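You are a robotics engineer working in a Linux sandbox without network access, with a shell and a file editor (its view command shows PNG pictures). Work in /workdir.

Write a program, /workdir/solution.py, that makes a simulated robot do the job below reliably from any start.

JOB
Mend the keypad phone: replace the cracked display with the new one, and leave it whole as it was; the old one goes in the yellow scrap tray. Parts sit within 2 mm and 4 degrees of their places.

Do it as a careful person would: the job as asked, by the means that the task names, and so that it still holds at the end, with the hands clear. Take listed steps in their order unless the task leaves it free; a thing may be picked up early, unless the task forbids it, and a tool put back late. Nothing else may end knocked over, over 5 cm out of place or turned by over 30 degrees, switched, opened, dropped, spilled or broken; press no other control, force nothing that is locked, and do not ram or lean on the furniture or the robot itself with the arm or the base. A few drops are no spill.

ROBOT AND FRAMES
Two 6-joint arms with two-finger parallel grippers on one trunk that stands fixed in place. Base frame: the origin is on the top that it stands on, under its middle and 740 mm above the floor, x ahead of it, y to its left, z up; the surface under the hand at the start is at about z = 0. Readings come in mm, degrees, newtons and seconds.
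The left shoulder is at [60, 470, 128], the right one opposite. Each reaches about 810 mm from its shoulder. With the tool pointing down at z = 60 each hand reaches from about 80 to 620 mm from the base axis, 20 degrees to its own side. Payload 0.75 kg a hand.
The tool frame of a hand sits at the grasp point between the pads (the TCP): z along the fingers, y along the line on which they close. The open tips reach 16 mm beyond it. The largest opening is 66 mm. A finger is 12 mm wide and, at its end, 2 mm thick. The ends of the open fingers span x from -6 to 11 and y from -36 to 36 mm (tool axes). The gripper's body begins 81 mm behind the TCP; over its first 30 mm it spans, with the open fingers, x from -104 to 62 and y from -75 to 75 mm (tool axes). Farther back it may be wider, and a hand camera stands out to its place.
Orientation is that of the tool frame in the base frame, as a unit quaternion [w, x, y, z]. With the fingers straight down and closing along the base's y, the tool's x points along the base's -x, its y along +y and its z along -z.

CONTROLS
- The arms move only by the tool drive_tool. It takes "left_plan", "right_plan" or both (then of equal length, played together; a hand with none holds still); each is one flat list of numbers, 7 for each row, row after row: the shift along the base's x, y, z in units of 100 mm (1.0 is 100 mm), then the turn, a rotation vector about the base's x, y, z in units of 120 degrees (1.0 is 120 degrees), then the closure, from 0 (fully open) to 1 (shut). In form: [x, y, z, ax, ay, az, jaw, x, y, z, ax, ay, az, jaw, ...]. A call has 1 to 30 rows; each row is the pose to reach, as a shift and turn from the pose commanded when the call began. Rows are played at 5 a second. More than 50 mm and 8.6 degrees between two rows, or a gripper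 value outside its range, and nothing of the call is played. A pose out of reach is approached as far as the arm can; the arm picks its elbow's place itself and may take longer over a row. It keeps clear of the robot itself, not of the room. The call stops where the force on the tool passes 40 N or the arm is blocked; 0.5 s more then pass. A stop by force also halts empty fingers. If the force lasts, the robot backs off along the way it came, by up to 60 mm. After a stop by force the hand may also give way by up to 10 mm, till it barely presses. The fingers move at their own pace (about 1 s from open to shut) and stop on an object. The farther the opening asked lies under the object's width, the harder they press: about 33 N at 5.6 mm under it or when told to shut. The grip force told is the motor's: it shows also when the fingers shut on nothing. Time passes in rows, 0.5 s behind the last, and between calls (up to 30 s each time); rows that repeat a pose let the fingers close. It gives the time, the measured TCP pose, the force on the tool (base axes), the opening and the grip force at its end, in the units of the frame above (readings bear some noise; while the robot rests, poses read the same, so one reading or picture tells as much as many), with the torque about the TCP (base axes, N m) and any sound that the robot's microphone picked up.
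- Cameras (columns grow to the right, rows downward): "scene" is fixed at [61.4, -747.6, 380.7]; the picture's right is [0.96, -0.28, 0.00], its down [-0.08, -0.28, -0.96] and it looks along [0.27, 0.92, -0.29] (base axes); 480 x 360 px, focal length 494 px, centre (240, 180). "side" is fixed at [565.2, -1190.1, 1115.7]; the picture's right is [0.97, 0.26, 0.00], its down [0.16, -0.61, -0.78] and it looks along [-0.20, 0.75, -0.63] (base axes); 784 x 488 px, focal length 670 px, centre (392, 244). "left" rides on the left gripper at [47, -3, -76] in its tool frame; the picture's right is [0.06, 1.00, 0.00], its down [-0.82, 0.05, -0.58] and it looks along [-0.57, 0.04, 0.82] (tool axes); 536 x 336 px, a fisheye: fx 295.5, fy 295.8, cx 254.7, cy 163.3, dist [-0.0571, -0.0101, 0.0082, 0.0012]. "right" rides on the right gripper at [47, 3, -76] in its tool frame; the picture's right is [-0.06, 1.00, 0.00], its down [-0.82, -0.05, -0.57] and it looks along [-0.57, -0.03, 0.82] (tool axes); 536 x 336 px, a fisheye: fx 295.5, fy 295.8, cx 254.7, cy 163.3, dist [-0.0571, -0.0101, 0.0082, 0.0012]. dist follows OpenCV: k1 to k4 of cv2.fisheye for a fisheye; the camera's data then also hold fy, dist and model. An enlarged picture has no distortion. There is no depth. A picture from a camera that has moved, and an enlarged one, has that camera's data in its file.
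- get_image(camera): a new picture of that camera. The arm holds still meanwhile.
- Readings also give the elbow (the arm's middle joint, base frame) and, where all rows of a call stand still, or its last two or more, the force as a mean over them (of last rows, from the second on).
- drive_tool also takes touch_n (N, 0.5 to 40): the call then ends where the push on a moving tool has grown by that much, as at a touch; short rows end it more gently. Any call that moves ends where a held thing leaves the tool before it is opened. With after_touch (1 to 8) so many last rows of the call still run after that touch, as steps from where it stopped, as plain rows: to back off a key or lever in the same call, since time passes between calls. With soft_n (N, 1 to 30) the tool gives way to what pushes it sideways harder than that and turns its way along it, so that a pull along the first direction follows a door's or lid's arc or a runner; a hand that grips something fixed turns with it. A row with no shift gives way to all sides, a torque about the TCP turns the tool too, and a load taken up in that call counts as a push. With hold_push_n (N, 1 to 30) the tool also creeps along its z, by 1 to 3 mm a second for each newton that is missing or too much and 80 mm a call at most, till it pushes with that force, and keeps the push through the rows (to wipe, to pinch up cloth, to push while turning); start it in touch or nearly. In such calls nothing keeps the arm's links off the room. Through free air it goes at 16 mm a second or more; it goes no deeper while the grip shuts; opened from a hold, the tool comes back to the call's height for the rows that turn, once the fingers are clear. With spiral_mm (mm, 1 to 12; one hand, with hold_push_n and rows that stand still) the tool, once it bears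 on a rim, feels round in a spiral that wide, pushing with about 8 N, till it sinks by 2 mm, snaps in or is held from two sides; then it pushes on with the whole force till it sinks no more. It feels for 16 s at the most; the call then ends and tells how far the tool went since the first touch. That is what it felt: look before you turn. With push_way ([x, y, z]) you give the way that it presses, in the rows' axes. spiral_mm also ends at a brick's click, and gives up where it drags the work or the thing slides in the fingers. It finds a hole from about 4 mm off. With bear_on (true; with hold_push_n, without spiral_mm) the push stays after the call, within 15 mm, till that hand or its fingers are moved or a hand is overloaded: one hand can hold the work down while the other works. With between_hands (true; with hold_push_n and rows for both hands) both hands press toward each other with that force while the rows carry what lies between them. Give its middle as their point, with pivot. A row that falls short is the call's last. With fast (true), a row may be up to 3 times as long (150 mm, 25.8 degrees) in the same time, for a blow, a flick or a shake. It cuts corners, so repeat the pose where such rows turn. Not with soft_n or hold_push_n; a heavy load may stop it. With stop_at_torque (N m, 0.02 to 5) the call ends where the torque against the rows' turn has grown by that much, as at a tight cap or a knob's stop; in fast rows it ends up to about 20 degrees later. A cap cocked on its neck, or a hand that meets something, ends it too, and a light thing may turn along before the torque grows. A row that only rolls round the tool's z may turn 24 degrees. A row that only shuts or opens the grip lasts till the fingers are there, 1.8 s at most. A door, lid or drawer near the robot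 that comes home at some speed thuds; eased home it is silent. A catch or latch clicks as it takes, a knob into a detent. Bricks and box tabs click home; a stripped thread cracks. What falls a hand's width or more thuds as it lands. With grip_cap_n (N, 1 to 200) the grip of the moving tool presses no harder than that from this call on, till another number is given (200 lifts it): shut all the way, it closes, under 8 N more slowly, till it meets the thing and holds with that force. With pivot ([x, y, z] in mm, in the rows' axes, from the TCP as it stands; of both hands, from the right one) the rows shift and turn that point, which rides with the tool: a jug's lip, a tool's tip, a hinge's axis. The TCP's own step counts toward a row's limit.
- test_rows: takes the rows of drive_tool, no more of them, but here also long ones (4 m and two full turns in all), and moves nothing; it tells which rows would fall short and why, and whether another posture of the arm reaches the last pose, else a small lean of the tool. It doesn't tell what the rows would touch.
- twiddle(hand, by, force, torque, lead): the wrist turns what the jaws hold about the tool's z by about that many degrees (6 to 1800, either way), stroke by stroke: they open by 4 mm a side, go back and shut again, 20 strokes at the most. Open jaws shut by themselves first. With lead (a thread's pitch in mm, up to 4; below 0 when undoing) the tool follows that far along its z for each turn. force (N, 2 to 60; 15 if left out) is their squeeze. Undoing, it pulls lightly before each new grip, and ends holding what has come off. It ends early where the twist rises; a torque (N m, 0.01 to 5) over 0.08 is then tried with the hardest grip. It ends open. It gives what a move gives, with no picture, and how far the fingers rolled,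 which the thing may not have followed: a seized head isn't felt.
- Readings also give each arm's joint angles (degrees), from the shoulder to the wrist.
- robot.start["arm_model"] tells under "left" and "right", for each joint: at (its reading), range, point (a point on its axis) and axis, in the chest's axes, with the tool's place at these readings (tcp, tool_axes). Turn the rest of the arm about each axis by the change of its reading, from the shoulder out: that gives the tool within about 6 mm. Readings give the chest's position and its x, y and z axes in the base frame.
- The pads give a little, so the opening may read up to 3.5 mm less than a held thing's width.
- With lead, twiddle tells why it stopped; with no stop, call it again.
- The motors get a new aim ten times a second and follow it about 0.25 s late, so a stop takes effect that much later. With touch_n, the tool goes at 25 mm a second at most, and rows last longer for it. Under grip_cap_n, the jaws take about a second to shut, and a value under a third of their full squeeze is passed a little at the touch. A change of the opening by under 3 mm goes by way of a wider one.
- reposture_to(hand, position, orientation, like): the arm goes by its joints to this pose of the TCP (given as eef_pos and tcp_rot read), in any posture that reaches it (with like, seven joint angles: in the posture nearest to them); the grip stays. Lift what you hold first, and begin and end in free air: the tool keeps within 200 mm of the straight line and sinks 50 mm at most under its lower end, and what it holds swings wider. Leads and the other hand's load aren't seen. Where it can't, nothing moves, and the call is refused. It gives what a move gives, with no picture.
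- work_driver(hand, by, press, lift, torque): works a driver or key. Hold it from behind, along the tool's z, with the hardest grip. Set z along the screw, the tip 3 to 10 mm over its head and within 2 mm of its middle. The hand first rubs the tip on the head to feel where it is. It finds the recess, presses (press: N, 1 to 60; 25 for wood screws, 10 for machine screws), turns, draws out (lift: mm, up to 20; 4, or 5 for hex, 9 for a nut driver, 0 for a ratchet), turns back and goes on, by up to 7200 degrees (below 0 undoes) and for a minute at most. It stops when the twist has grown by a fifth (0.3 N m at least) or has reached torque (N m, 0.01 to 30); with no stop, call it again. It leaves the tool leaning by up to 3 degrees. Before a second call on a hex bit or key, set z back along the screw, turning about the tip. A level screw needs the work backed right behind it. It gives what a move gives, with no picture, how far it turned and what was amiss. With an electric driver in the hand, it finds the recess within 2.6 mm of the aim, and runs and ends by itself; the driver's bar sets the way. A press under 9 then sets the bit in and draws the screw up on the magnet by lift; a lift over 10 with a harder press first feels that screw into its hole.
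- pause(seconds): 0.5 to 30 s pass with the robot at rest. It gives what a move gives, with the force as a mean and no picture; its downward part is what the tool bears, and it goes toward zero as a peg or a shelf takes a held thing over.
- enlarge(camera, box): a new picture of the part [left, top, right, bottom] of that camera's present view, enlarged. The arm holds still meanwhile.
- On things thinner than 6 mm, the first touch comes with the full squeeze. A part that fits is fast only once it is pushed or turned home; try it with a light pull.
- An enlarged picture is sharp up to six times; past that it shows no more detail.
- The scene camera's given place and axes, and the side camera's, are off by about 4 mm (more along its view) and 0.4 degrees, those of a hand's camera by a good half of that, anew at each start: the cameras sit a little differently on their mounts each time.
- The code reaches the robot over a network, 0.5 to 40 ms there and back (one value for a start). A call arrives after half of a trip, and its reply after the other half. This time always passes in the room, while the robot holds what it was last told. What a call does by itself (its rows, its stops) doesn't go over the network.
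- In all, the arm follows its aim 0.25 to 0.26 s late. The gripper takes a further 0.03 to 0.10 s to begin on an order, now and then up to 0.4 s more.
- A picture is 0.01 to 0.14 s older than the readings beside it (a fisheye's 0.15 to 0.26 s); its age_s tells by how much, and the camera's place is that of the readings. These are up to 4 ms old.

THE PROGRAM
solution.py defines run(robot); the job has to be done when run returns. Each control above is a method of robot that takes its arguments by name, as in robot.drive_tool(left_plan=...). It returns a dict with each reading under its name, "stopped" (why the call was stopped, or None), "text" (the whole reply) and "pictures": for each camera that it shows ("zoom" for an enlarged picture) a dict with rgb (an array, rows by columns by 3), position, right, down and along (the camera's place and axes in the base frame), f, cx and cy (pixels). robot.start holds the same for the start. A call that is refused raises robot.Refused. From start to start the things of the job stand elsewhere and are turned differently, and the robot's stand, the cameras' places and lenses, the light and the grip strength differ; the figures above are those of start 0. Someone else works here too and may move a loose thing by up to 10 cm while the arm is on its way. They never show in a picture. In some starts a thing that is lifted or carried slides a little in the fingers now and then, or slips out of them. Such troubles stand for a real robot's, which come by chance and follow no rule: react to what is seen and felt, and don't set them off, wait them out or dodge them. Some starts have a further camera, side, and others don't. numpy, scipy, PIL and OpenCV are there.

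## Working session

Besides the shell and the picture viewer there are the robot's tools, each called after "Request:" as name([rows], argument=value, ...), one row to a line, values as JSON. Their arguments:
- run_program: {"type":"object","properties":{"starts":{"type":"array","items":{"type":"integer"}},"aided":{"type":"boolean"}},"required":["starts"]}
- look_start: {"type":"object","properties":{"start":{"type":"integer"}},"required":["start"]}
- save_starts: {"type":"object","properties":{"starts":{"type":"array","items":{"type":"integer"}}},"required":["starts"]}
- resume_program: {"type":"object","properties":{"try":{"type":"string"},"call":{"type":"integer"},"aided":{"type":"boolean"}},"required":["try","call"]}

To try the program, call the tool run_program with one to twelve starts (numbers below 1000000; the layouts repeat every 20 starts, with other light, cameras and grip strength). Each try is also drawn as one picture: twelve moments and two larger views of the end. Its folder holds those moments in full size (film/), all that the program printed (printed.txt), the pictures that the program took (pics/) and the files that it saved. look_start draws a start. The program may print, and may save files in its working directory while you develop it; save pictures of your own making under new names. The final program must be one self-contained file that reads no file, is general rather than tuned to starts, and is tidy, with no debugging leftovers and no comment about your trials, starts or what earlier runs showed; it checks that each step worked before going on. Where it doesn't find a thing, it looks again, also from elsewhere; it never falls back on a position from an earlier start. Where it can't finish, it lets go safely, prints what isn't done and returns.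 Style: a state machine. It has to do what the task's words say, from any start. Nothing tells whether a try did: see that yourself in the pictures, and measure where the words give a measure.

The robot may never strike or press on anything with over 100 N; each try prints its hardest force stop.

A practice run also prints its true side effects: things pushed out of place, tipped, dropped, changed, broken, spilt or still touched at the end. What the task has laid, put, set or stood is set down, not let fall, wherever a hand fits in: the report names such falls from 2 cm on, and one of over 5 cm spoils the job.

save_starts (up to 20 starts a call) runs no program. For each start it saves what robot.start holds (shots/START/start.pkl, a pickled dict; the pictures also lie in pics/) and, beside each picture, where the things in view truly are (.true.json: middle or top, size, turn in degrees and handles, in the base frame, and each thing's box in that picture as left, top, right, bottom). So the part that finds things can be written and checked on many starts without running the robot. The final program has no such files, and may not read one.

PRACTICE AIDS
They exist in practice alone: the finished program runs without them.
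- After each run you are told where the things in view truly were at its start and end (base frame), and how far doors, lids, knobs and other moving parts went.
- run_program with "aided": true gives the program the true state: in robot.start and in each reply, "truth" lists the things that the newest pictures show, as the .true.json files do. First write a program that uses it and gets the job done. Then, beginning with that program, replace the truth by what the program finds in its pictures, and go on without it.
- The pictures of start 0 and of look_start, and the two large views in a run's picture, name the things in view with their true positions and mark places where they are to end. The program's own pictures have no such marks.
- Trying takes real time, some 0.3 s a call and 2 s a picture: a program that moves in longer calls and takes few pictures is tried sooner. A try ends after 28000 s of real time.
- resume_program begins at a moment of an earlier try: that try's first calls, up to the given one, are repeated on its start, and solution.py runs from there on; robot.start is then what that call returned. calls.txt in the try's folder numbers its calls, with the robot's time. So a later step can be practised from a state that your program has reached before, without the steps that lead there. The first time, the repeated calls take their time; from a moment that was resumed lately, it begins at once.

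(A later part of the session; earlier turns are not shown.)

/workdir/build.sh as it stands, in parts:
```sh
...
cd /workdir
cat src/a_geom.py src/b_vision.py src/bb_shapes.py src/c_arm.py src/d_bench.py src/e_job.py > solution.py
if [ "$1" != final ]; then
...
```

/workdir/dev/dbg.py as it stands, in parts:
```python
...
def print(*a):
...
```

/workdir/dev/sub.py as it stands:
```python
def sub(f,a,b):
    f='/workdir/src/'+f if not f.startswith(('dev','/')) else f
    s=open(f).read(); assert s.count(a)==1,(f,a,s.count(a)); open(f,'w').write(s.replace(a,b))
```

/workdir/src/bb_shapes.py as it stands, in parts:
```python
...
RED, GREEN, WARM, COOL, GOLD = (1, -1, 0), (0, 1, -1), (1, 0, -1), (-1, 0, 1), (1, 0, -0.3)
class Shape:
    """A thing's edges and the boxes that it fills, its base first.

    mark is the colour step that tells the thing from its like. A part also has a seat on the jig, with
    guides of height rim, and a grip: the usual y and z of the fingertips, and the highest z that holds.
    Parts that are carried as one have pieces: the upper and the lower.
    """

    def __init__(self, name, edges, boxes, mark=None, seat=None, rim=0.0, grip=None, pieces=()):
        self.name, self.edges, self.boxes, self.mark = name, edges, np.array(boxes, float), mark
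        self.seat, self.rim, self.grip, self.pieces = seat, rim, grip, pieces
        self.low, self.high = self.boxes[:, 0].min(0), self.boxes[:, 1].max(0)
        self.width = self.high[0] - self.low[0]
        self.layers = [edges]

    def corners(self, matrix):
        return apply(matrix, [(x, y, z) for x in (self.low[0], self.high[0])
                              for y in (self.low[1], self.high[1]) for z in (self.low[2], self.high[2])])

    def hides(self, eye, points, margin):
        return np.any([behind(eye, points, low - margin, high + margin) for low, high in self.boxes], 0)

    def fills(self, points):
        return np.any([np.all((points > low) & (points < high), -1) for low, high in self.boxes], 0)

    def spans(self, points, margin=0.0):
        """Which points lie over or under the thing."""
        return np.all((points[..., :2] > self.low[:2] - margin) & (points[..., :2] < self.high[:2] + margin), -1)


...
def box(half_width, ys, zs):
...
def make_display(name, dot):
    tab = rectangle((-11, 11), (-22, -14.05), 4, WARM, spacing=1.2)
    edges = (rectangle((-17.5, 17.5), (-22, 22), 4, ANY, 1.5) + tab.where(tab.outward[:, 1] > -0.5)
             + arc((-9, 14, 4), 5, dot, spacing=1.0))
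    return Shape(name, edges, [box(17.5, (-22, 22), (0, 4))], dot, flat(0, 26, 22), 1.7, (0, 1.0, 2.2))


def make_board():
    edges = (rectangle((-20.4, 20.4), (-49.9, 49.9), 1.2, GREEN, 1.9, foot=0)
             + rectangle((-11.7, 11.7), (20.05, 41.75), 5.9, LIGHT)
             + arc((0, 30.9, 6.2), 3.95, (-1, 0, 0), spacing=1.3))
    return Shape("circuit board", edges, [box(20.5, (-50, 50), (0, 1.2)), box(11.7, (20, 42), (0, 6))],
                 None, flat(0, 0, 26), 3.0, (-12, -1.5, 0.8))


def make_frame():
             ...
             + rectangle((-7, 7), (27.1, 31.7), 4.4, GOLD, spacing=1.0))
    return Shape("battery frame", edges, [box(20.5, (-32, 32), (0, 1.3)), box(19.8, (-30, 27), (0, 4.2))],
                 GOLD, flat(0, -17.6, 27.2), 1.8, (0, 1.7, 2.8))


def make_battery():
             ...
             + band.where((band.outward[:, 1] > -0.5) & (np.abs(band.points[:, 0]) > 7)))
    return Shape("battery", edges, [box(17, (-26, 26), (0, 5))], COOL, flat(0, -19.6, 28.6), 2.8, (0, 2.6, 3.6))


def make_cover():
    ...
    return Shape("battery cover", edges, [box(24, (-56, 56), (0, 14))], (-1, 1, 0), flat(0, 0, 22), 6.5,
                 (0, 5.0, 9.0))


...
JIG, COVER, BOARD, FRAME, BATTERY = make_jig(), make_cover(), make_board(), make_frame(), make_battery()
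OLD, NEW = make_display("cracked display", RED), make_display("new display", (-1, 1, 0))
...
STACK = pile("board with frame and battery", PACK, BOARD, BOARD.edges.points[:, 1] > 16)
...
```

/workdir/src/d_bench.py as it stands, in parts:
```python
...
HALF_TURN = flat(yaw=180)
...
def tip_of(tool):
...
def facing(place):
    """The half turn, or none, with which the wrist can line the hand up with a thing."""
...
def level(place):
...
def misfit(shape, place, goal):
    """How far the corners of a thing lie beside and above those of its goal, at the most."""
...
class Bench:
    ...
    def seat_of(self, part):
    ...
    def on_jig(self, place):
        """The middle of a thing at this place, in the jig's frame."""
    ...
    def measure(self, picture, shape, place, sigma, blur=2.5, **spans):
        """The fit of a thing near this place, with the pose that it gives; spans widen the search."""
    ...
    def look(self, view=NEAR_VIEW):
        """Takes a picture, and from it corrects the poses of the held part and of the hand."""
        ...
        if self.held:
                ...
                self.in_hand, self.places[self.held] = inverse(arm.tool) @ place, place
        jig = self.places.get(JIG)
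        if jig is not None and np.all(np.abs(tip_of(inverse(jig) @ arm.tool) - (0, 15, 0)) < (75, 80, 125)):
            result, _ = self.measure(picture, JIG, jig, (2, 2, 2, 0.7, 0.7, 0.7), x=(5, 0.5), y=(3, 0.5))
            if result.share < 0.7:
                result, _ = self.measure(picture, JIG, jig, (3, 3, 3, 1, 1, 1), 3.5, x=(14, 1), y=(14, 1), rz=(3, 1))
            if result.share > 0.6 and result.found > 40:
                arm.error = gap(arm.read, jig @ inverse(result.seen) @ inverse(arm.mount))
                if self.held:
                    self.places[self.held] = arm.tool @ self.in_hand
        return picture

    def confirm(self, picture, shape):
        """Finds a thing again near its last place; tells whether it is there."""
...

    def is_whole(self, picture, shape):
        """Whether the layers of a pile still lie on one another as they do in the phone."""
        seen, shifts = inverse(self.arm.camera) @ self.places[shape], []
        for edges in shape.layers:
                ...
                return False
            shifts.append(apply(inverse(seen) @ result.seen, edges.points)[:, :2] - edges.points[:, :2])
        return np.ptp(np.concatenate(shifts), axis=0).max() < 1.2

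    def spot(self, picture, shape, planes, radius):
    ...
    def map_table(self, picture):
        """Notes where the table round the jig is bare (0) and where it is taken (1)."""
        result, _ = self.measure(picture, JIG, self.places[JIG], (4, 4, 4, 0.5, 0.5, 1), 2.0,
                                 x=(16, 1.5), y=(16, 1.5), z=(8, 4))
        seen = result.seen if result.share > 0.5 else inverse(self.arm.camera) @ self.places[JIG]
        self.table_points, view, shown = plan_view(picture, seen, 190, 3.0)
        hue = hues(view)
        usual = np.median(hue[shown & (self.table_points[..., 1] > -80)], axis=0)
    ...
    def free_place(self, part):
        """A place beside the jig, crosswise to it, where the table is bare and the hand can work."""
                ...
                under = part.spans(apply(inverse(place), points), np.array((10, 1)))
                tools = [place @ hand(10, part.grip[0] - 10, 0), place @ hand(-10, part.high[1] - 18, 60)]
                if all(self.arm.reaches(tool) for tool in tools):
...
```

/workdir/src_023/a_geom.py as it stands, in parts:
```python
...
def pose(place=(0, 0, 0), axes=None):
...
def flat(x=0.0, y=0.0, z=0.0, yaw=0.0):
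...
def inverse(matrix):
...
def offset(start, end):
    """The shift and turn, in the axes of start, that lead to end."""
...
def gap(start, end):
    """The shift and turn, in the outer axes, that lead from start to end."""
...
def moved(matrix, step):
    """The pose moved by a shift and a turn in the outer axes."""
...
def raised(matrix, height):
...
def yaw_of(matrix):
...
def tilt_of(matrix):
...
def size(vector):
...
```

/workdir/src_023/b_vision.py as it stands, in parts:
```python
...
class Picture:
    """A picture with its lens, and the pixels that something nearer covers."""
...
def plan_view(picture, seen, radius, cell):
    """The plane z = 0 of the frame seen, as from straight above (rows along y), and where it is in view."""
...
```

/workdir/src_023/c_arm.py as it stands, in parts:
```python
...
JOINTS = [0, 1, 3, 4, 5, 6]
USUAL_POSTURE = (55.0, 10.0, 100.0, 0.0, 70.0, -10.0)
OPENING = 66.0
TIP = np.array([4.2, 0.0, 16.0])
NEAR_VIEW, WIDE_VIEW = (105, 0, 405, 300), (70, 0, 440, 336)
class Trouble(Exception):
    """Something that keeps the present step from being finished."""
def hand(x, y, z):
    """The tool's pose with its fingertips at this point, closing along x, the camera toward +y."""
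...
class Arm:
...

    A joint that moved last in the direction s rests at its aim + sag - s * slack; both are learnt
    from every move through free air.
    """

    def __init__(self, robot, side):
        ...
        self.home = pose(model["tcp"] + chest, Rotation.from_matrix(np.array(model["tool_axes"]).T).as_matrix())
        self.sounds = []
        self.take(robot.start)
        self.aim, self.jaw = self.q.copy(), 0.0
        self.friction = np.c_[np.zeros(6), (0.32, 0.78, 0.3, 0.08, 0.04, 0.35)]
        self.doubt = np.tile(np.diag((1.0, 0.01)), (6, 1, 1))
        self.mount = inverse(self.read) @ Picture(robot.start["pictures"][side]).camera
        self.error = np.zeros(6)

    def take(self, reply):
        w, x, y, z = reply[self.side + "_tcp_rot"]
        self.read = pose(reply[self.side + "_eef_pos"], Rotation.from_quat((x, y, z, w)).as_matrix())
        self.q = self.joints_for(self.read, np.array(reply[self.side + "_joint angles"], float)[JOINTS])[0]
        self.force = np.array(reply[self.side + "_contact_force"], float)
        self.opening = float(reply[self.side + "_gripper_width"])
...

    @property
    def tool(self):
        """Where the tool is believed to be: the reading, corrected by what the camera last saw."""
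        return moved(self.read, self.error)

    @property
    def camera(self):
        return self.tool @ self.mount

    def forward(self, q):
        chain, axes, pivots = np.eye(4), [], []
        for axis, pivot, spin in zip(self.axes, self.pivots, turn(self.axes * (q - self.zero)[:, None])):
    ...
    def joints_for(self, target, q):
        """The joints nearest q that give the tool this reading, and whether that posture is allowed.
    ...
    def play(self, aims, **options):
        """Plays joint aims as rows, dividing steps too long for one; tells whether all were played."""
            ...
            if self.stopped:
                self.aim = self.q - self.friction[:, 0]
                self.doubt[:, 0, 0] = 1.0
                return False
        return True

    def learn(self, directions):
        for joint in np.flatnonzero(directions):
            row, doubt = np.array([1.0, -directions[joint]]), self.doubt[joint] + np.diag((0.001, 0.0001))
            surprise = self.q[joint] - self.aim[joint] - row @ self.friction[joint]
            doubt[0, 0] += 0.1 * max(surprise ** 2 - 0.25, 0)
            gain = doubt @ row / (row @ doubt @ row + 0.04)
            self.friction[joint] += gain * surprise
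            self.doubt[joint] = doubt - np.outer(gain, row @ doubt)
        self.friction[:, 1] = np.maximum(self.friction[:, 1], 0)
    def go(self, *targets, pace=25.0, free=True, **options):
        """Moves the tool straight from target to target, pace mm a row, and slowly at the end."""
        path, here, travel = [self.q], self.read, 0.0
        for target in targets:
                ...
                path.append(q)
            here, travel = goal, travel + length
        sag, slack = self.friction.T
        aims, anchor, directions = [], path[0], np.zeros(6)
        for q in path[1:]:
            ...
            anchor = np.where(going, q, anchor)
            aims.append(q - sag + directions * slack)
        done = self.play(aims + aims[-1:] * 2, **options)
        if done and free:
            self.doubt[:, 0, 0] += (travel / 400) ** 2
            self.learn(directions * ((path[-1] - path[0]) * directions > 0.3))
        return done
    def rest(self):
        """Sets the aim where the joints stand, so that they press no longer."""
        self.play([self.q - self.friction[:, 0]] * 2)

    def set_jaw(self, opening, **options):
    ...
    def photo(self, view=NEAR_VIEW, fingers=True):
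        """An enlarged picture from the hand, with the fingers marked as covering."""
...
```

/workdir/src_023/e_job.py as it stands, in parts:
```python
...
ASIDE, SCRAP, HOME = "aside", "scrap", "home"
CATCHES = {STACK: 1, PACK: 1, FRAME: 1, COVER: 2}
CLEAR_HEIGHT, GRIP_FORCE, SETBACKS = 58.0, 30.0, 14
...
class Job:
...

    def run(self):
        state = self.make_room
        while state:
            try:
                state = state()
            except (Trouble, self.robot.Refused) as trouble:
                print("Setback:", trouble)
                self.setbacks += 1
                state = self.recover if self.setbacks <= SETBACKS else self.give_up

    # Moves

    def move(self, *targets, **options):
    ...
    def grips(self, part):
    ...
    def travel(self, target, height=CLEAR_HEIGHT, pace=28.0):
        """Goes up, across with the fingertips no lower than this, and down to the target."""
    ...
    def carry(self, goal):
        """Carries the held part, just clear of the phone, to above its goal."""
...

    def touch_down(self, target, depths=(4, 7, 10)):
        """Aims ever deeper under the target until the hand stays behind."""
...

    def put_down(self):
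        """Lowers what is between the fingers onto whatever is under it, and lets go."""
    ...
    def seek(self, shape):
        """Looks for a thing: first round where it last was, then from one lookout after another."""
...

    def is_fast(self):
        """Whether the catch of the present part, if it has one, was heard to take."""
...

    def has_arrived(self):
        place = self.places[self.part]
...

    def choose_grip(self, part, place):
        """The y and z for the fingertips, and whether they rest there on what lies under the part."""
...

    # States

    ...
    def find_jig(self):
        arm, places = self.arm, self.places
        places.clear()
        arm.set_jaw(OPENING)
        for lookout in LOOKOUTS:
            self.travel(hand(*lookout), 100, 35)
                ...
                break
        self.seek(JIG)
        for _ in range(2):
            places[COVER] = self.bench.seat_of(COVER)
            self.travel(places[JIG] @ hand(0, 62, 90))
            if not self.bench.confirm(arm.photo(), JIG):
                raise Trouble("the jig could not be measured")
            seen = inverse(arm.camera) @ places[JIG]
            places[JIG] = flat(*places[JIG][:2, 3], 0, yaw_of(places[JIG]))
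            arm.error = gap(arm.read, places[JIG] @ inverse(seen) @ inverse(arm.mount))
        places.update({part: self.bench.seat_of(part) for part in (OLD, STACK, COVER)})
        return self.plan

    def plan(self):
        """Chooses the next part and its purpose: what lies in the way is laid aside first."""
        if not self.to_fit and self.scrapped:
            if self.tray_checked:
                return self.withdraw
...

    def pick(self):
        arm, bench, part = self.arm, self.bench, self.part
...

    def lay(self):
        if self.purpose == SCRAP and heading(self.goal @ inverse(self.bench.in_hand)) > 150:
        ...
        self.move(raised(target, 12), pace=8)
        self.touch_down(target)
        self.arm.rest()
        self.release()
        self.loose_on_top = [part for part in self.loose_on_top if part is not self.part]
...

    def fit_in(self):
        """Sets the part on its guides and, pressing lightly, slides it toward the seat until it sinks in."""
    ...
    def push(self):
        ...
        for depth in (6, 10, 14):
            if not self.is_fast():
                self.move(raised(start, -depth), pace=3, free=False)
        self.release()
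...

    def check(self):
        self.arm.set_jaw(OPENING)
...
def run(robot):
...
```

View /workdir/v/a.png

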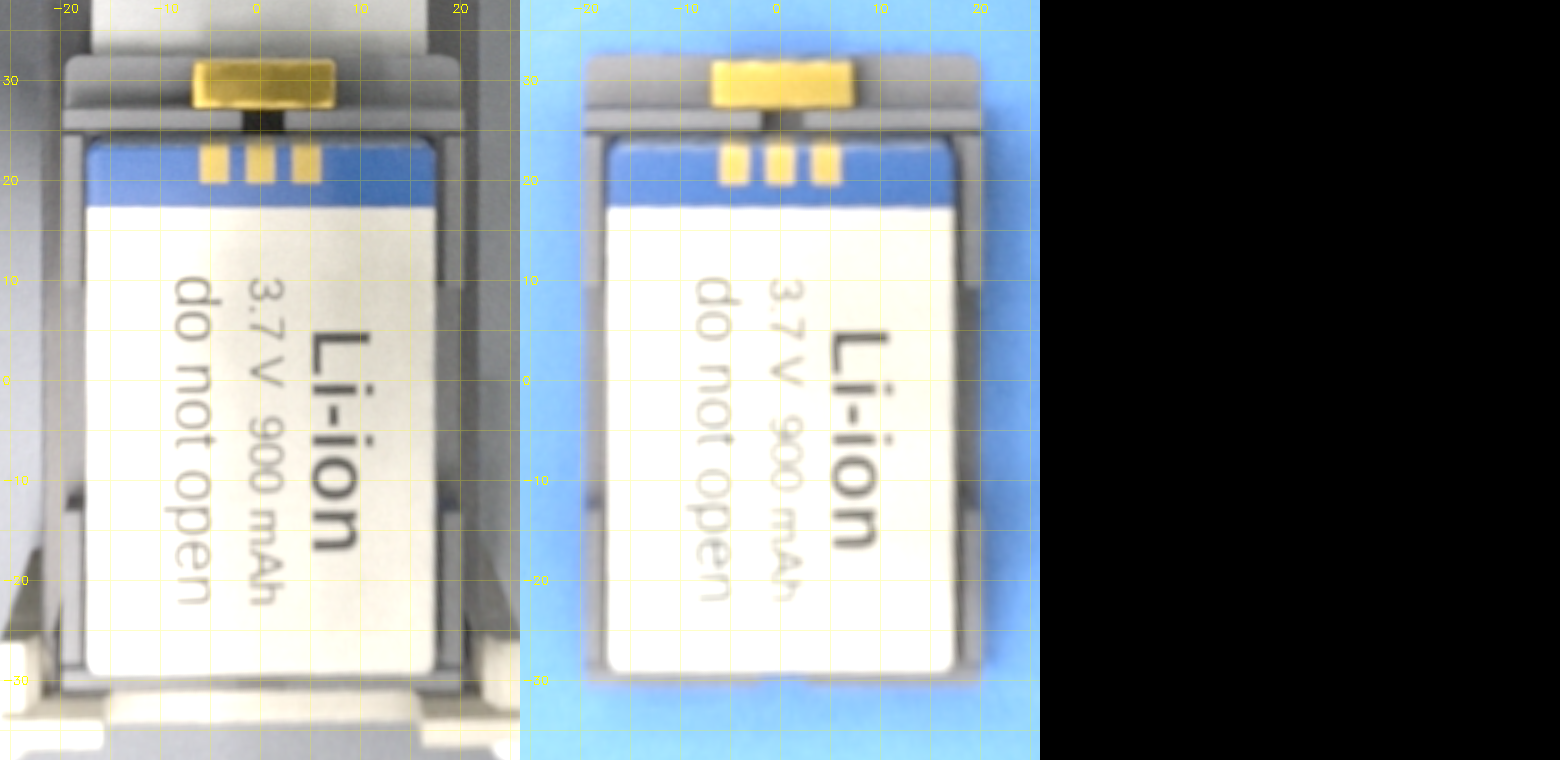

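```bash
cd /workdir && python - <<'E'
exec(open('dev/sub.py').read())
f='c_arm.py'
sub(f,'''USUAL_POSTURE = (55.0, 10.0, 100.0, 0.0, 70.0, -10.0)
''','''USUAL_POSTURE = (55.0, 10.0, 100.0, 0.0, 70.0, -10.0)
USUAL_SAG, USUAL_SLACK = (0.0, 0.9, 0.45, 0.0, 0.2, 0.0), (0.33, 0.62, 0.42, 0.12, 0.07, 0.28)
''')
sub(f,'''    A joint that moved last in the direction s rests at its aim + sag - s * slack; both are learnt
    from every move through free air.
''','''    A joint that moved last in the direction s reads its aim + sag - s * slack; both are learnt from
    every move through free air. It truly stands at its reading + offset, which the camera reveals.
''')
sub(f,'''        self.sounds = []
        self.take(robot.start)
        self.aim, self.jaw = self.q.copy(), 0.0
        self.friction = np.c_[np.zeros(6), (0.32, 0.78, 0.3, 0.08, 0.04, 0.35)]
        self.doubt = np.tile(np.diag((1.0, 0.01)), (6, 1, 1))
        self.mount = inverse(self.read) @ Picture(robot.start["pictures"][side]).camera
        self.error = np.zeros(6)
''','''        self.friction, self.doubt = np.c_[USUAL_SAG, USUAL_SLACK], np.tile(np.diag((0.1, 0.01)), (6, 1, 1))
        self.offsets, self.shift, self.error = np.zeros(6), np.zeros(3), np.zeros(6)
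        self.sounds, self.sightings = [], []
        self.take(robot.start)
        self.aim, self.jaw = self.first_aim(), 0.0
        self.mount = inverse(self.read) @ Picture(robot.start["pictures"][side]).camera

    def first_aim(self):
        """A hand that stands nearly square to the base's axes is aimed square to them, and hangs a little lower."""
        square = pose(self.read[:3, 3] + (0, 0, 6), np.round(self.read[:3, :3]))
        if np.abs(square - self.read)[:3, :3].max() < 0.06:
            return self.joints_for(square, self.q)[0]
        return self.q - USUAL_SAG
''')
sub(f,'''        self.read = pose(reply[self.side + "_eef_pos"], Rotation.from_quat((x, y, z, w)).as_matrix())
        self.q = self.joints_for(self.read, np.array(reply[self.side + "_joint angles"], float)[JOINTS])[0]
''','''        told = pose(reply[self.side + "_eef_pos"], Rotation.from_quat((x, y, z, w)).as_matrix())
        self.q = self.joints_for(told, np.array(reply[self.side + "_joint angles"], float)[JOINTS])[0] + self.offsets
''')
sub(f,'''    @property
    def tool(self):
        """Where the tool is believed to be: the reading, corrected by what the camera last saw."""
''','''    @property
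    def read(self):
        return self.forward(self.q)[0]

    @property
    def tool(self):
        """Where the tool is believed to be: where the joints put it, corrected by what the camera last saw."""
''')
sub(f,'''    def forward(self, q):
''','''    def correct(self, tool, spread):
        """Takes in where the camera shows the tool to be, within spread mm, and fits the offsets anew."""
        self.sightings.append((self.q - self.offsets, tool, np.array((spread,) * 3 + (0.3,) * 3)))
        guess = np.r_[self.offsets, self.shift]
        trust = np.diag(1 / np.array((6, 0.7, 0.7, 2.5, 2, 2.5, 60, 60, 4)) ** 2)
        for _ in range(4):
            knowledge, pull = trust.copy(), -trust @ guess
            for readings, seen, noise in self.sightings[:-20][:20] + self.sightings[-20:]:
                model, slopes = self.forward(readings + guess[:6])
                slopes = np.c_[slopes, np.eye(6, 3)] / noise[:, None]
                miss = (gap(model, seen) - np.r_[guess[6:], 0, 0, 0]) / noise
                weight = 3 / max(size(miss), 3)
                knowledge, pull = knowledge + weight * slopes.T @ slopes, pull + weight * slopes.T @ miss
            guess += np.linalg.solve(knowledge, pull)
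        self.q, self.offsets, self.shift = self.sightings[-1][0] + guess[:6], guess[:6], guess[6:]
        self.error = gap(self.read, tool)

    def forward(self, q):
''')
sub(f,'''                self.aim = self.q - self.friction[:, 0]
                self.doubt[:, 0, 0] = 1.0
''','''                self.aim = self.q - self.offsets
                self.doubt[:, 0, 0] = 0.1
''')
sub(f,'''    def learn(self, directions):
        for joint in np.flatnonzero(directions):
            row, doubt = np.array([1.0, -directions[joint]]), self.doubt[joint] + np.diag((0.001, 0.0001))
            surprise = self.q[joint] - self.aim[joint] - row @ self.friction[joint]
            doubt[0, 0] += 0.1 * max(surprise ** 2 - 0.25, 0)
            gain = doubt @ row / (row @ doubt @ row + 0.04)
            self.friction[joint] += gain * surprise
''','''    def load(self, q):
        """What each joint bears, against the usual: the shoulder's load grows with the reach."""
        return np.r_[1.0, size((self.forward(q)[0][:3, 3] - self.pivots[1])[:2]) / 430, np.ones(4)]

    def aim_for(self, q, directions=0):
        sag, slack = self.friction.T * self.load(q)
        return q - self.offsets - sag + directions * slack

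    def learn(self, directions):
        load, surprises = self.load(self.q), np.clip(self.aim_for(self.q, directions) - self.aim, -0.7, 0.7)
        for joint in np.flatnonzero(directions):
            row, doubt = load[joint] * np.array([1, -directions[joint]]), self.doubt[joint] + np.diag((6e-4, 1e-4))
            gain = doubt @ row / (row @ doubt @ row + 0.04)
            self.friction[joint] += gain * surprises[joint]
''')
sub(f,"path, here, travel = [self.q], self.read, 0.0","path, here = [self.q], self.read")
sub(f,'''            here, travel = goal, travel + length
        sag, slack = self.friction.T
''','''            here = goal
''')
sub(f,"aims.append(q - sag + directions * slack)","aims.append(self.aim_for(q, directions))")
sub(f,'''            self.doubt[:, 0, 0] += (travel / 400) ** 2
''','')
sub(f,"self.play([self.q - self.friction[:, 0]] * 2)","self.play([self.aim_for(self.q)] * 2)")

f='bb_shapes.py'
sub(f,'''    guides of height rim, and a grip: the usual y and z of the fingertips, and the highest z that holds.
''','''    guides of height rim, and a grip: the ys for the fingertips, best first, and their lowest and highest z.
''')
sub(f,"flat(0, 26, 22), 1.7, (0, 1.0, 2.2))","flat(0, 26, 22), 1.7,\n                 ((0, 6, -6, 12, -12), 0.2, 1.9))")
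sub(f,"3.0, (-12, -1.5, 0.8))","3.0, ((-12, -6, -18, 0, -24, 6, -30), -2.8, 0.2))")
sub(f,'''edges, [box(20.5, (-32, 32), (0, 1.3)), box(19.8, (-30, 27), (0, 4.2))],
                 GOLD, flat(0, -17.6, 27.2), 1.8, (0, 1.7, 2.8))''','''edges,
                 [box(20.5, (-32, 32), (0, 1.3)), box(20, (9.5, 27), (0, 4.2)), box(20, (-31, -13), (0, 4.2))],
                 GOLD, flat(0, -17.6, 27.2), 1.8, ((14, 20, -18, -24), 0.5, 2.9))''')
sub(f,"flat(0, -19.6, 28.6), 2.8, (0, 2.6, 3.6))","flat(0, -19.6, 28.6), 2.8,\n                 ((0, 4, -4, 10, -10, 16, -16), 0.5, 3.2))")
sub(f,"(0, 5.0, 9.0))","((0, 8, -8, 16, -16), 2.5, 8.0))")

f='d_bench.py'
sub(f,'''            result, _ = self.measure(picture, JIG, jig, (2, 2, 2, 0.7, 0.7, 0.7), x=(5, 0.5), y=(3, 0.5))
            if result.share < 0.7:
                result, _ = self.measure(picture, JIG, jig, (3, 3, 3, 1, 1, 1), 3.5, x=(14, 1), y=(14, 1), rz=(3, 1))
            if result.share > 0.6 and result.found > 40:
                arm.error = gap(arm.read, jig @ inverse(result.seen) @ inverse(arm.mount))
                if self.held:
                    self.places[self.held] = arm.tool @ self.in_hand
        return picture
''','''            self.sight_jig(picture)
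        return picture

    def sight_jig(self, picture):
        """Corrects the hand's pose by the jig in the picture; tells whether that showed well enough."""
        arm, jig = self.arm, self.places[JIG]
        result, _ = self.measure(picture, JIG, jig, (2, 2, 2, 0.7, 0.7, 0.7), x=(4, 0.5), y=(3, 0.5))
        if result.share < 0.7:
            _, rough = self.measure(picture, JIG, jig, (3, 3, 4, 1, 1, 1), 3.5,
                                    x=(14, 1), y=(14, 1), z=(5, 5), rz=(3, 1.5))
            result, _ = self.measure(picture, JIG, rough, (3, 3, 3, 1, 1, 1))
        if result.share < 0.6 or result.found < 30:
            return False
        arm.correct(jig @ inverse(result.seen) @ inverse(arm.mount), size(result.seen[:3, 3]) / 250)
        if self.held:
            self.places[self.held] = arm.tool @ self.in_hand
        return True
''')
sub(f,'''        jig = self.places.get(JIG)
        if jig is not None and np.all(np.abs(tip_of(inverse(jig) @ arm.tool) - (0, 15, 0)) < (75, 80, 125)):
''','''        if arm.sightings and np.all(np.abs(self.on_jig(arm.tool) - (0, 15, 0)) < (75, 80, 140)):
''')
sub(f,'''    def is_whole(self, picture, shape):
        """Whether the layers of a pile still lie on one another as they do in the phone."""
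''','''    def is_whole(self, picture, shape, play=1.2):
        """Whether the layers of a pile still lie on one another as they do in the phone."""
''')
sub(f,".max() < 1.2\n",".max() < play\n")
sub(f,'''        result, _ = self.measure(picture, JIG, self.places[JIG], (4, 4, 4, 0.5, 0.5, 1), 2.0,
                                 x=(16, 1.5), y=(16, 1.5), z=(8, 4))
        seen = result.seen if result.share > 0.5 else inverse(self.arm.camera) @ self.places[JIG]
        self.table_points, view, shown = plan_view(picture, seen, 190, 3.0)
''','''        self.table_points, view, shown = plan_view(picture, inverse(self.arm.camera) @ self.places[JIG], 190, 3.0)
''')
sub(f,"hand(10, part.grip[0] - 10, 0)","hand(10, part.grip[0][0] - 10, 0)")
E
python - <<'E'
s=open('/workdir/src/e_job.py').read()
def between(a,b):
    i=s.index(a); return s[i:s.index(b,i)]
def rep(a,b,new):
    global s
    s=s.replace(between(a,b),new)
rep('    def run(self):','    # Moves','''    def run(self):
        state = self.make_room
        while state:
            try:
                state = state()
            except Exception as trouble:
                print("Setback:", trouble)
                self.setbacks += 1
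                state = self.recover if self.setbacks <= SETBACKS else self.give_up

''')
rep('    def touch_down(','    def put_down(','''    def touch_down(self, target, depths=(2, 5, 8, 11)):
        """Aims ever deeper under the target until the hand no longer follows."""
        reached = -np.inf
        for depth in depths:
            self.move(target @ flat(z=depth), pace=3, free=False)
            before, reached = reached, offset(target, self.arm.tool)[2]
            if reached < before + 0.8 and reached < depth - 2:
                break

    def release(self):
        self.arm.rest()
        part, self.bench.held = self.bench.held, None
        self.places[part] = self.arm.tool @ self.bench.in_hand
        self.arm.set_jaw(part.width + 2 * part.room)
        self.move(raised(self.arm.tool, 25), pace=5, free=False)

''')
rep('    def choose_grip(','    # States','''    def choose_grip(self, part, spin):
        """The part's pose as the hand faces it, and the y, lowest z and highest z for the fingertips there.

        Where the two heights are the same, the fingertips rest on what lies under the part.
        """
        place = (level(self.places[part]) if tilt_of(self.places[part]) < 3 else self.places[part]) @ spin
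        (ys, lowest, highest), half, offers = part.grip, part.width / 2, []
        for y in np.array(ys) * spin[1, 1]:
            swept = self.bench.floor(part, place, y, half - 0.5, half + part.room)
            offers.append((max(swept, highest - 1.0, 0.5), len(offers), y, swept))
        _, _, y, swept = min(offers)
        floor = self.bench.floor(part, place, y, half + part.room - 0.5, half + part.room)
        if floor > max(min(lowest, 0) - 1.0, swept - 0.6) and floor > lowest - 1.5:
            return place, y, floor, floor
        return place, y, min(max(lowest, swept + 0.3), highest - 1.0), highest

''')
rep('        self.seek(JIG)\n','    def plan(self)','''        self.seek(JIG)
        places[COVER] = self.bench.seat_of(COVER)
        self.travel(places[JIG] @ hand(0, 62, 90))
        if not self.bench.confirm(arm.photo(), JIG):
            raise Trouble("the jig could not be measured")
        seen = inverse(arm.camera) @ places[JIG]
        places[JIG] = flat(*places[JIG][:2, 3], 0, yaw_of(places[JIG]))
        arm.correct(places[JIG] @ inverse(seen) @ inverse(arm.mount), 1.0)
        places.update({part: self.bench.seat_of(part) for part in (OLD, STACK, COVER)})
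        for yaw, back, height in ((0, 30, 60), (90, 70, 80)):
            self.travel(places[JIG] @ flat(yaw=yaw) @ hand(0, back, height))
            if not self.bench.sight_jig(arm.photo()):
                raise Trouble("the jig could not be measured")
        return self.plan

''')
s=s.replace('''        places.clear()
''','''        places.clear()
        arm.sightings.clear()
''')
s=s.replace('''        if not self.to_fit and self.scrapped:
''','''        while any(not self.is_fast(part) for part in self.fitted):
            self.to_fit.insert(0, self.fitted.pop())
        if not self.to_fit and self.scrapped:
''')
rep('    def is_fast(','    def has_arrived','''    def is_fast(self, part):
        """Whether the part's catch, if it has one, was heard to take: the frame's first, then the cover's."""
        while self.arm.sounds:
            self.catches = np.clip(self.catches + {"snap": 1, "pop": -1}.get(self.arm.sounds.pop(0), 0), 0, 2)
        return self.catches >= CATCHES.get(part, 0)

''')
rep('    def pick(self)','    def lay(self)','''    def reach_for(self, part, spin):
        """Lines the open fingers up over the part, then lowers them beside it; tells where they got to."""
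        arm, bench = self.arm, self.bench
        place, y, _, highest = self.choose_grip(part, spin)
        hover = max(part.boxes[0, 1, 2], highest + 5) + 6
        self.travel(place @ hand(0, y, hover))
        for attempt in range(10):
            if not bench.confirm(bench.look(), part):
                raise Trouble("the %s is no longer where it was" % part.name)
            place, y, lowest, highest = self.choose_grip(part, spin)
            target, leeway = place @ hand(0, y, (lowest + highest) / 2), 0.1 * attempt
            if np.all(np.abs(tip_of(inverse(place) @ arm.tool)[:2] - (0, y)) < (2.0 + leeway, 4.0)):
                if lowest == highest:
                    self.touch_down(target)
                    leeway += 1.2
                else:
                    self.move(target, pace=4, free=False)
                x, y, z = tip_of(inverse(place) @ arm.tool) - (0, 0, 0)
                if abs(x) < 1.6 + leeway and lowest - leeway < z < highest + leeway:
                    return hand(0, y, z)
                self.move(arm.tool @ flat(z=z - hover), pace=4, free=False)
            else:
                self.move(place @ hand(0, y, hover), pace=4)
        raise Trouble("the fingers did not get down beside the " + part.name)

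    def pick(self):
        arm, bench, part = self.arm, self.bench, self.part
        spin = facing(self.places[part])
        arm.set_jaw(part.width + 2 * part.room)
        grip = self.reach_for(part, spin)
        arm.set_jaw(0, grip_cap_n=GRIP_FORCE)
        if not self.grips(part):
            raise Trouble("the fingers did not close on the " + part.name)
        bench.held, bench.in_hand = part, inverse(grip) @ spin
        self.move(raised(arm.tool, 20 if part is COVER else 14), pace=3, free=False)
        picture = bench.look()
        if part in CATCHES and self.is_fast(part):
            self.catches = CATCHES[part] - 1
        if part.pieces and not bench.is_whole(picture, part, 3.0):
            self.put_down()
            raise Trouble("the %s came apart" % part.name)
        if self.purpose == HOME and spin is HALF_TURN:
            self.purpose, self.goal = ASIDE, bench.free_place(part)
        return self.fit_in if self.purpose == HOME else self.lay

''')
s=s.replace('''        self.touch_down(target)
        self.arm.rest()
        self.release()''','''        self.touch_down(target)
        self.release()''')
rep('    def fit_in(self)','    def check(self)','''    def line_up(self):
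        """Brings the held part to stand just over its seat; tells whether it does."""
        bench, part, trim = self.bench, self.part, np.zeros(6)
        for attempt in range(6):
            self.move(moved(raised(self.goal, part.rim + 6.5) @ inverse(bench.in_hand), trim), pace=4)
            bench.look()
            if misfit(part, self.places[part], self.goal)[0] < 1.2 + 0.15 * attempt:
                return True
            trim = np.clip(-0.3 * gap(self.goal, self.places[part]) * (1, 1, 0, 0, 0, 1), -0.6, 0.6)
        return False

    def sink(self):
        """Sets the held part on its guides and slides it lightly toward the seat; tells whether it sank in."""
        bench, part = self.bench, self.part
        seated, trim = self.goal @ inverse(bench.in_hand), np.array((0, 0, part.rim - 3.0, 0, 0, 0))
        for _ in range(5):
            self.move(moved(seated, trim), pace=2, free=False)
            bench.look()
            if part is COVER and not self.is_fast(FRAME):
                raise Trouble("the catch of the battery frame came undone")
            beside, above = misfit(part, self.places[part], self.goal)
            if beside < 0.8 and above < max(part.rim - 2, 2) or max(beside, above) < 1.0:
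                return True
            if part in CATCHES and self.is_fast(part):
                return True
            miss = gap(self.goal, self.places[part])
            if beside > 2.5 or miss[2] > part.rim + 1.5:
                break
            trim = np.clip(trim - 0.7 * miss * (1, 1, 0, 0, 0, 1), -2.5, 2.5)
            trim[2] = miss[2] - 3.5
        self.move(raised(self.arm.tool, 10), pace=4, free=False)
        return False

    def fit_in(self):
        self.carry(self.goal)
        for _ in range(6):
            if self.line_up() and self.sink():
                return self.push
        self.misfits += 1
        raise Trouble("the %s did not go into its seat" % self.part.name)

    def push(self):
        """Pushes straight down, harder and harder, until the catch takes, and lets go."""
        seated = raised(self.arm.tool, -gap(self.goal, self.places[self.part])[2])
        for depth in (4, 8, 12):
            if not self.is_fast(self.part):
                self.move(raised(seated, -depth), pace=3, free=False)
        self.release()
        return self.check

    def press(self):
        """Presses the seated part home with shut fingers; a cover that then lies flush is fast."""
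        part = self.part
        top = self.goal @ hand(0, -12 * (part is STACK), 1.3 if part is FRAME else part.high[2])
        self.arm.set_jaw(0, grip_cap_n=10)
        self.travel(raised(top, 10))
        for depth in (5, 10, 16, 22):
            if not self.is_fast(part):
                self.move(raised(top, -depth), pace=3, free=False)
        self.move(raised(top, 25), pace=5, free=False)
        if part is COVER and self.is_fast(FRAME) and not self.is_fast(COVER):
            self.arm.set_jaw(OPENING)
            self.catches += self.measure(COVER) and gap(self.goal, self.places[COVER])[2] < 0.5
        if self.is_fast(part):
            return self.check
        self.misfits, self.loose_on_top = self.misfits + 1, [part]
        raise Trouble("the catch of the %s did not take" % part.name)

''')
s=s.replace("        if not self.is_fast():\n            return self.press","        if not self.is_fast(self.part):\n            return self.press")
s=s.replace("x, y, z = tip_of(inverse(place) @ arm.tool) - (0, 0, 0)","x, y, z = tip_of(inverse(place) @ arm.tool)")
s=s.replace("except (Trouble, self.robot.Refused) as trouble:\n            print(\"The hand","except Exception as trouble:\n            print(\"The hand")
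open('/workdir/src/e_job.py','w').write(s)
exec(open('/workdir/dev/sub.py').read())
sub('bb_shapes.py','''        self.width = self.high[0] - self.low[0]
''','''        self.width = self.high[0] - self.low[0]
        self.room = 7.0 if self.high[1] > 40 else 4.5
''')
sub('bb_shapes.py','''    Parts that are carried as one have pieces: the upper and the lower.''','''    room is the gap between it and an open finger. Parts that are carried as one have pieces: upper, lower.''')
E
grep -n "is_fast()" src/*.py; sed -n '/def floor/,/return float/p' src/d_bench.py | head -3
```

```text
    def floor(self, part, place, y, inner, outer):
        """The lowest z in the part's frame that fingertips reach, at this y and between these half openings."""
        x, side, along, z = np.meshgrid(np.arange(inner, outer + 12), (1, -1), np.arange(-11.0, 12, 2),
```

```bash
cd /workdir && ls && cat build.sh && wc -l src/* dev/dbg.py && cat dev/dbg.py
```

```text
build.sh
dev
fallback_024.py
pics
runs
shots
solution.py
src
src_020
src_021
src_023
start0
v
#!/bin/bash
cd /workdir
cat src/a_geom.py src/b_vision.py src/bb_shapes.py src/c_arm.py src/d_bench.py src/e_job.py > solution.py
if [ "$1" != final ]; then
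  echo "VERBOSE=True; DROP=${1:-0}; STATES='make_room find_jig plan find_goal find_part pick lay fit_in push press check finish doubt recover give_up withdraw'.split()" >> solution.py
  cat dev/dbg.py >> solution.py
fi
python -c "import ast;ast.parse(open('solution.py').read())" && wc -l solution.py
   78 src/a_geom.py
  267 src/b_vision.py
  127 src/bb_shapes.py
  232 src/c_arm.py
  205 src/d_bench.py
  512 src/e_job.py
  122 dev/dbg.py
 1543 total


# ======== development hooks ========
import pickle, time, traceback
np.set_printoptions(precision=2, suppress=True, linewidth=200)
import builtins
_F=open('log.txt','w')
def print(*a):
    builtins.print(*a,file=_F); _F.flush()
    if str(a[0]).startswith(('Not done','END','Traceback')): builtins.print(*a)
LOG=[]; DEV=dict(reply=None,truth=None,job=None,t=0)
def pack(p):
    return dict(rgb=p.rgb.astype(np.uint8),f=p.focal[0],cx=p.centre[0]+.5,cy=p.centre[1]+.5,position=p.camera[:3,3],right=p.camera[:3,0],down=p.camera[:3,1],along=p.camera[:3,2])
def rel(m):
    J=DEV['job'].places.get(JIG,np.eye(4)); return offset(J,m)
_take=Arm.take
def take(self,reply):
    _take(self,reply); DEV['t']=reply['time_s']
    x=[l for l in reply.get('text','').split('\n') if l and not l.startswith(("stops so far",'left_','right_','time_s','chest','left joints','right joints'))]
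    if x and reply is not self.robot.start: print('      >>',reply['time_s'],x)
Arm.take=take
_go=Arm.go
def go(self,*t,**o):
    DEV['q0']=self.q.copy(); r=_go(self,*t,**o)
    if self.side=='left' and VERBOSE:
        J=DEV['job'].places.get(JIG,np.eye(4))
        print('    go %.1f'%DEV['t'],apply(inverse(J),tip_of(t[-1])),'miss',gap(t[-1],self.tool),'F',self.force,'w',self.opening)
    return r
Arm.go=go
_learn=Arm.learn; JLOG=[]
def learn(self,d):
    if self.side=='left': JLOG.append(np.r_[self.q,self.aim,d,self.friction.T.ravel(),DEV['q0']])
    _learn(self,d)
Arm.learn=learn
_photo=Arm.photo
def photo(self,view=NEAR_VIEW,fingers=True):
    p=_photo(self,view,fingers); job=DEV['job']; DEV.setdefault('given',[]).append((inverse(self.read)@p.camera)[:3,3])
    LOG.append(dict(pic=pack(p),mount=self.mount,w=self.opening,read=self.read,error=self.error.copy(),t=DEV['t'],state=DEV.get('state'),fits=[],truth=DEV['truth'],
        places={k.name:v.copy() for k,v in job.places.items()},held=job.bench.held and job.bench.held.name,in_hand=job.bench.in_hand))
    return p
Arm.photo=photo
_measure=Bench.measure
def measure(self,picture,shape,place,sigma,*a,**k):
    t=time.process_time(); r,p=_measure(self,picture,shape,place,sigma,*a,**k)
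    LOG[-1]['fits'].append(dict(name=shape.name,seen=r.seen,prior=inverse(self.arm.camera)@place,edges=vars(self.visible(shape,place)),found=r.found,share=r.share))
    if VERBOSE: print('      #%d %s%s n%d s%.2f'%(len(LOG)-1,shape.name[:9],'*' if k else '',r.found,r.share),'at',rel(p))
    return r,p
Bench.measure=measure
def show_truth():
    T=DEV['truth']
    if T:
        c=DEV['centre']; print('      T:','; '.join('%s %s y%g t%s'%(t['name'],[int(v) for v in np.array(t['centre'])-c],t['yaw']+90,t.get('tilt')) for t in T if t['name'] in ('cracked display','new display','battery cover','block battery','circuit board','battery frame','scrap tray')))
def wrap_state(name):
    f=getattr(Job,name)
    def g(self,*a):
        DEV['state']=name; n0=len(LOG)
        print('%s %s t=%.0f'%(name.upper(),(self.part.name+' '+self.purpose) if self.part else '',DEV['t']),'err',self.arm.error)
        try: return f(self,*a)
        finally:
            if name in ('check','pick','find_part') or (name=='plan' and len(LOG)>n0): show_truth()
    setattr(Job,name,g)
for _n in STATES: wrap_state(_n)
class Spy:
    def __init__(self,robot): self._r=robot
    def __getattr__(self,k): return getattr(self._r,k)
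    def enlarge(self,**k):
        r=self._r.enlarge(**k); DEV['truth']=r.get('truth')
        if 'heard' in r.get('text',''): print('      >>',DEV['t'],['in picture '+r['text'].split('heard')[1][:20]])
        return r
    def drive_tool(self,**k):
        job=DEV['job']
        if DEV.get('drop') is not None and 'left_plan' in k:
            rows=np.array(k['left_plan']).reshape(-1,7); n=DEV['drop']
            if n>=len(rows): DEV['drop']-=len(rows)
            else:
                DEV['drop']=None; DEV['drops']=DEV.get('drops',0)+1
                rows=np.r_[rows,np.repeat(rows[-1:],3,0)][:min(30,n+4)]; rows[n:n+2,6]=1-(job.part.width+5)/66
                self._r.drive_tool(left_plan=rows.ravel().tolist())
                r=dict(self._r.drive_tool(left_plan=[0,0,0,0,0,0,1]*6)); r['stopped']='dev drop'
                # resync the commanded pose with the aim kept by Arm
                DEV['resync']=moved(job.arm.forward(job.arm.aim)[0],rows[-1,:6]*([100]*3+[120]*3))
                print('      >>',DEV['t'],['DROP row %d'%n]); return r
        return self._r.drive_tool(**k)
_play=Arm.play
def play(self,*a,**k):
    r=_play(self,*a,**k)
    if DEV.get('resync') is not None: self.aim=self.joints_for(DEV.pop('resync'),self.q)[0]
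    return r
Arm.play=play
_carry=Job.carry
def carry(self,goal):
    R=DEV['rng']
    if DEV.get('drops',0)<DROP and R.random()<0.55:
        way=[self.places[self.part]]+self.way_to(goal); rows=[]
        for a,b in zip(way,way[1:]):
            g=gap(level(a),b); n=int(max(size(g[:2]),4*abs(g[5]))/22)+1
            for t in np.arange(n)/n:
                p=self.bench.on_jig(moved(level(a),g*t)); rows.append(0.25 if abs(g[5])>30 else 1.0 if abs(p[0])<95 and abs(p[1])<110 else 0.3)
        DEV['arm_drop']=int(R.choice(len(rows),p=np.array(rows)/sum(rows)))
    try: return _carry(self,goal)
    finally: DEV['drop']=DEV['arm_drop']=None
Job.carry=carry
_cross=Job.cross
def cross(self,*a,**k):
    if DEV.get('arm_drop') is not None: DEV['drop']=DEV['arm_drop']; DEV['arm_drop']=None
    return _cross(self,*a,**k)
Job.cross=cross
_whole=Bench.is_whole
def is_whole(self,picture,shape):
    r=_whole(self,picture,shape); print('      whole',shape.name[:9],r); return r
Bench.is_whole=is_whole
def run(robot):
    DEV['rng']=np.random.default_rng(int(time.time()*1000)%2**31+int(abs(robot.start['left_eef_pos'][0])*10))
    c=[t['centre'] for t in robot.start.get('truth',[]) if t['name']=='front shell']
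    DEV['centre']=np.array([c[0][0],c[0][1],0]) if c else np.zeros(3)
    job=DEV['job']=Job(Spy(robot))
    try: job.run()
    except Exception: print(traceback.format_exc())
    finally:
        for e in LOG: e['pic']['rgb']=cv2.imencode('.png',e['pic']['rgb'])[1]
        pickle.dump(LOG,open('log.pkl','wb')); np.save('joints.npy',np.array(JLOG))
    print('END t=%.0f steps left %d, pictures %d'%(DEV['t'],len(job.to_fit)+(not job.scrapped),len(LOG)))
```

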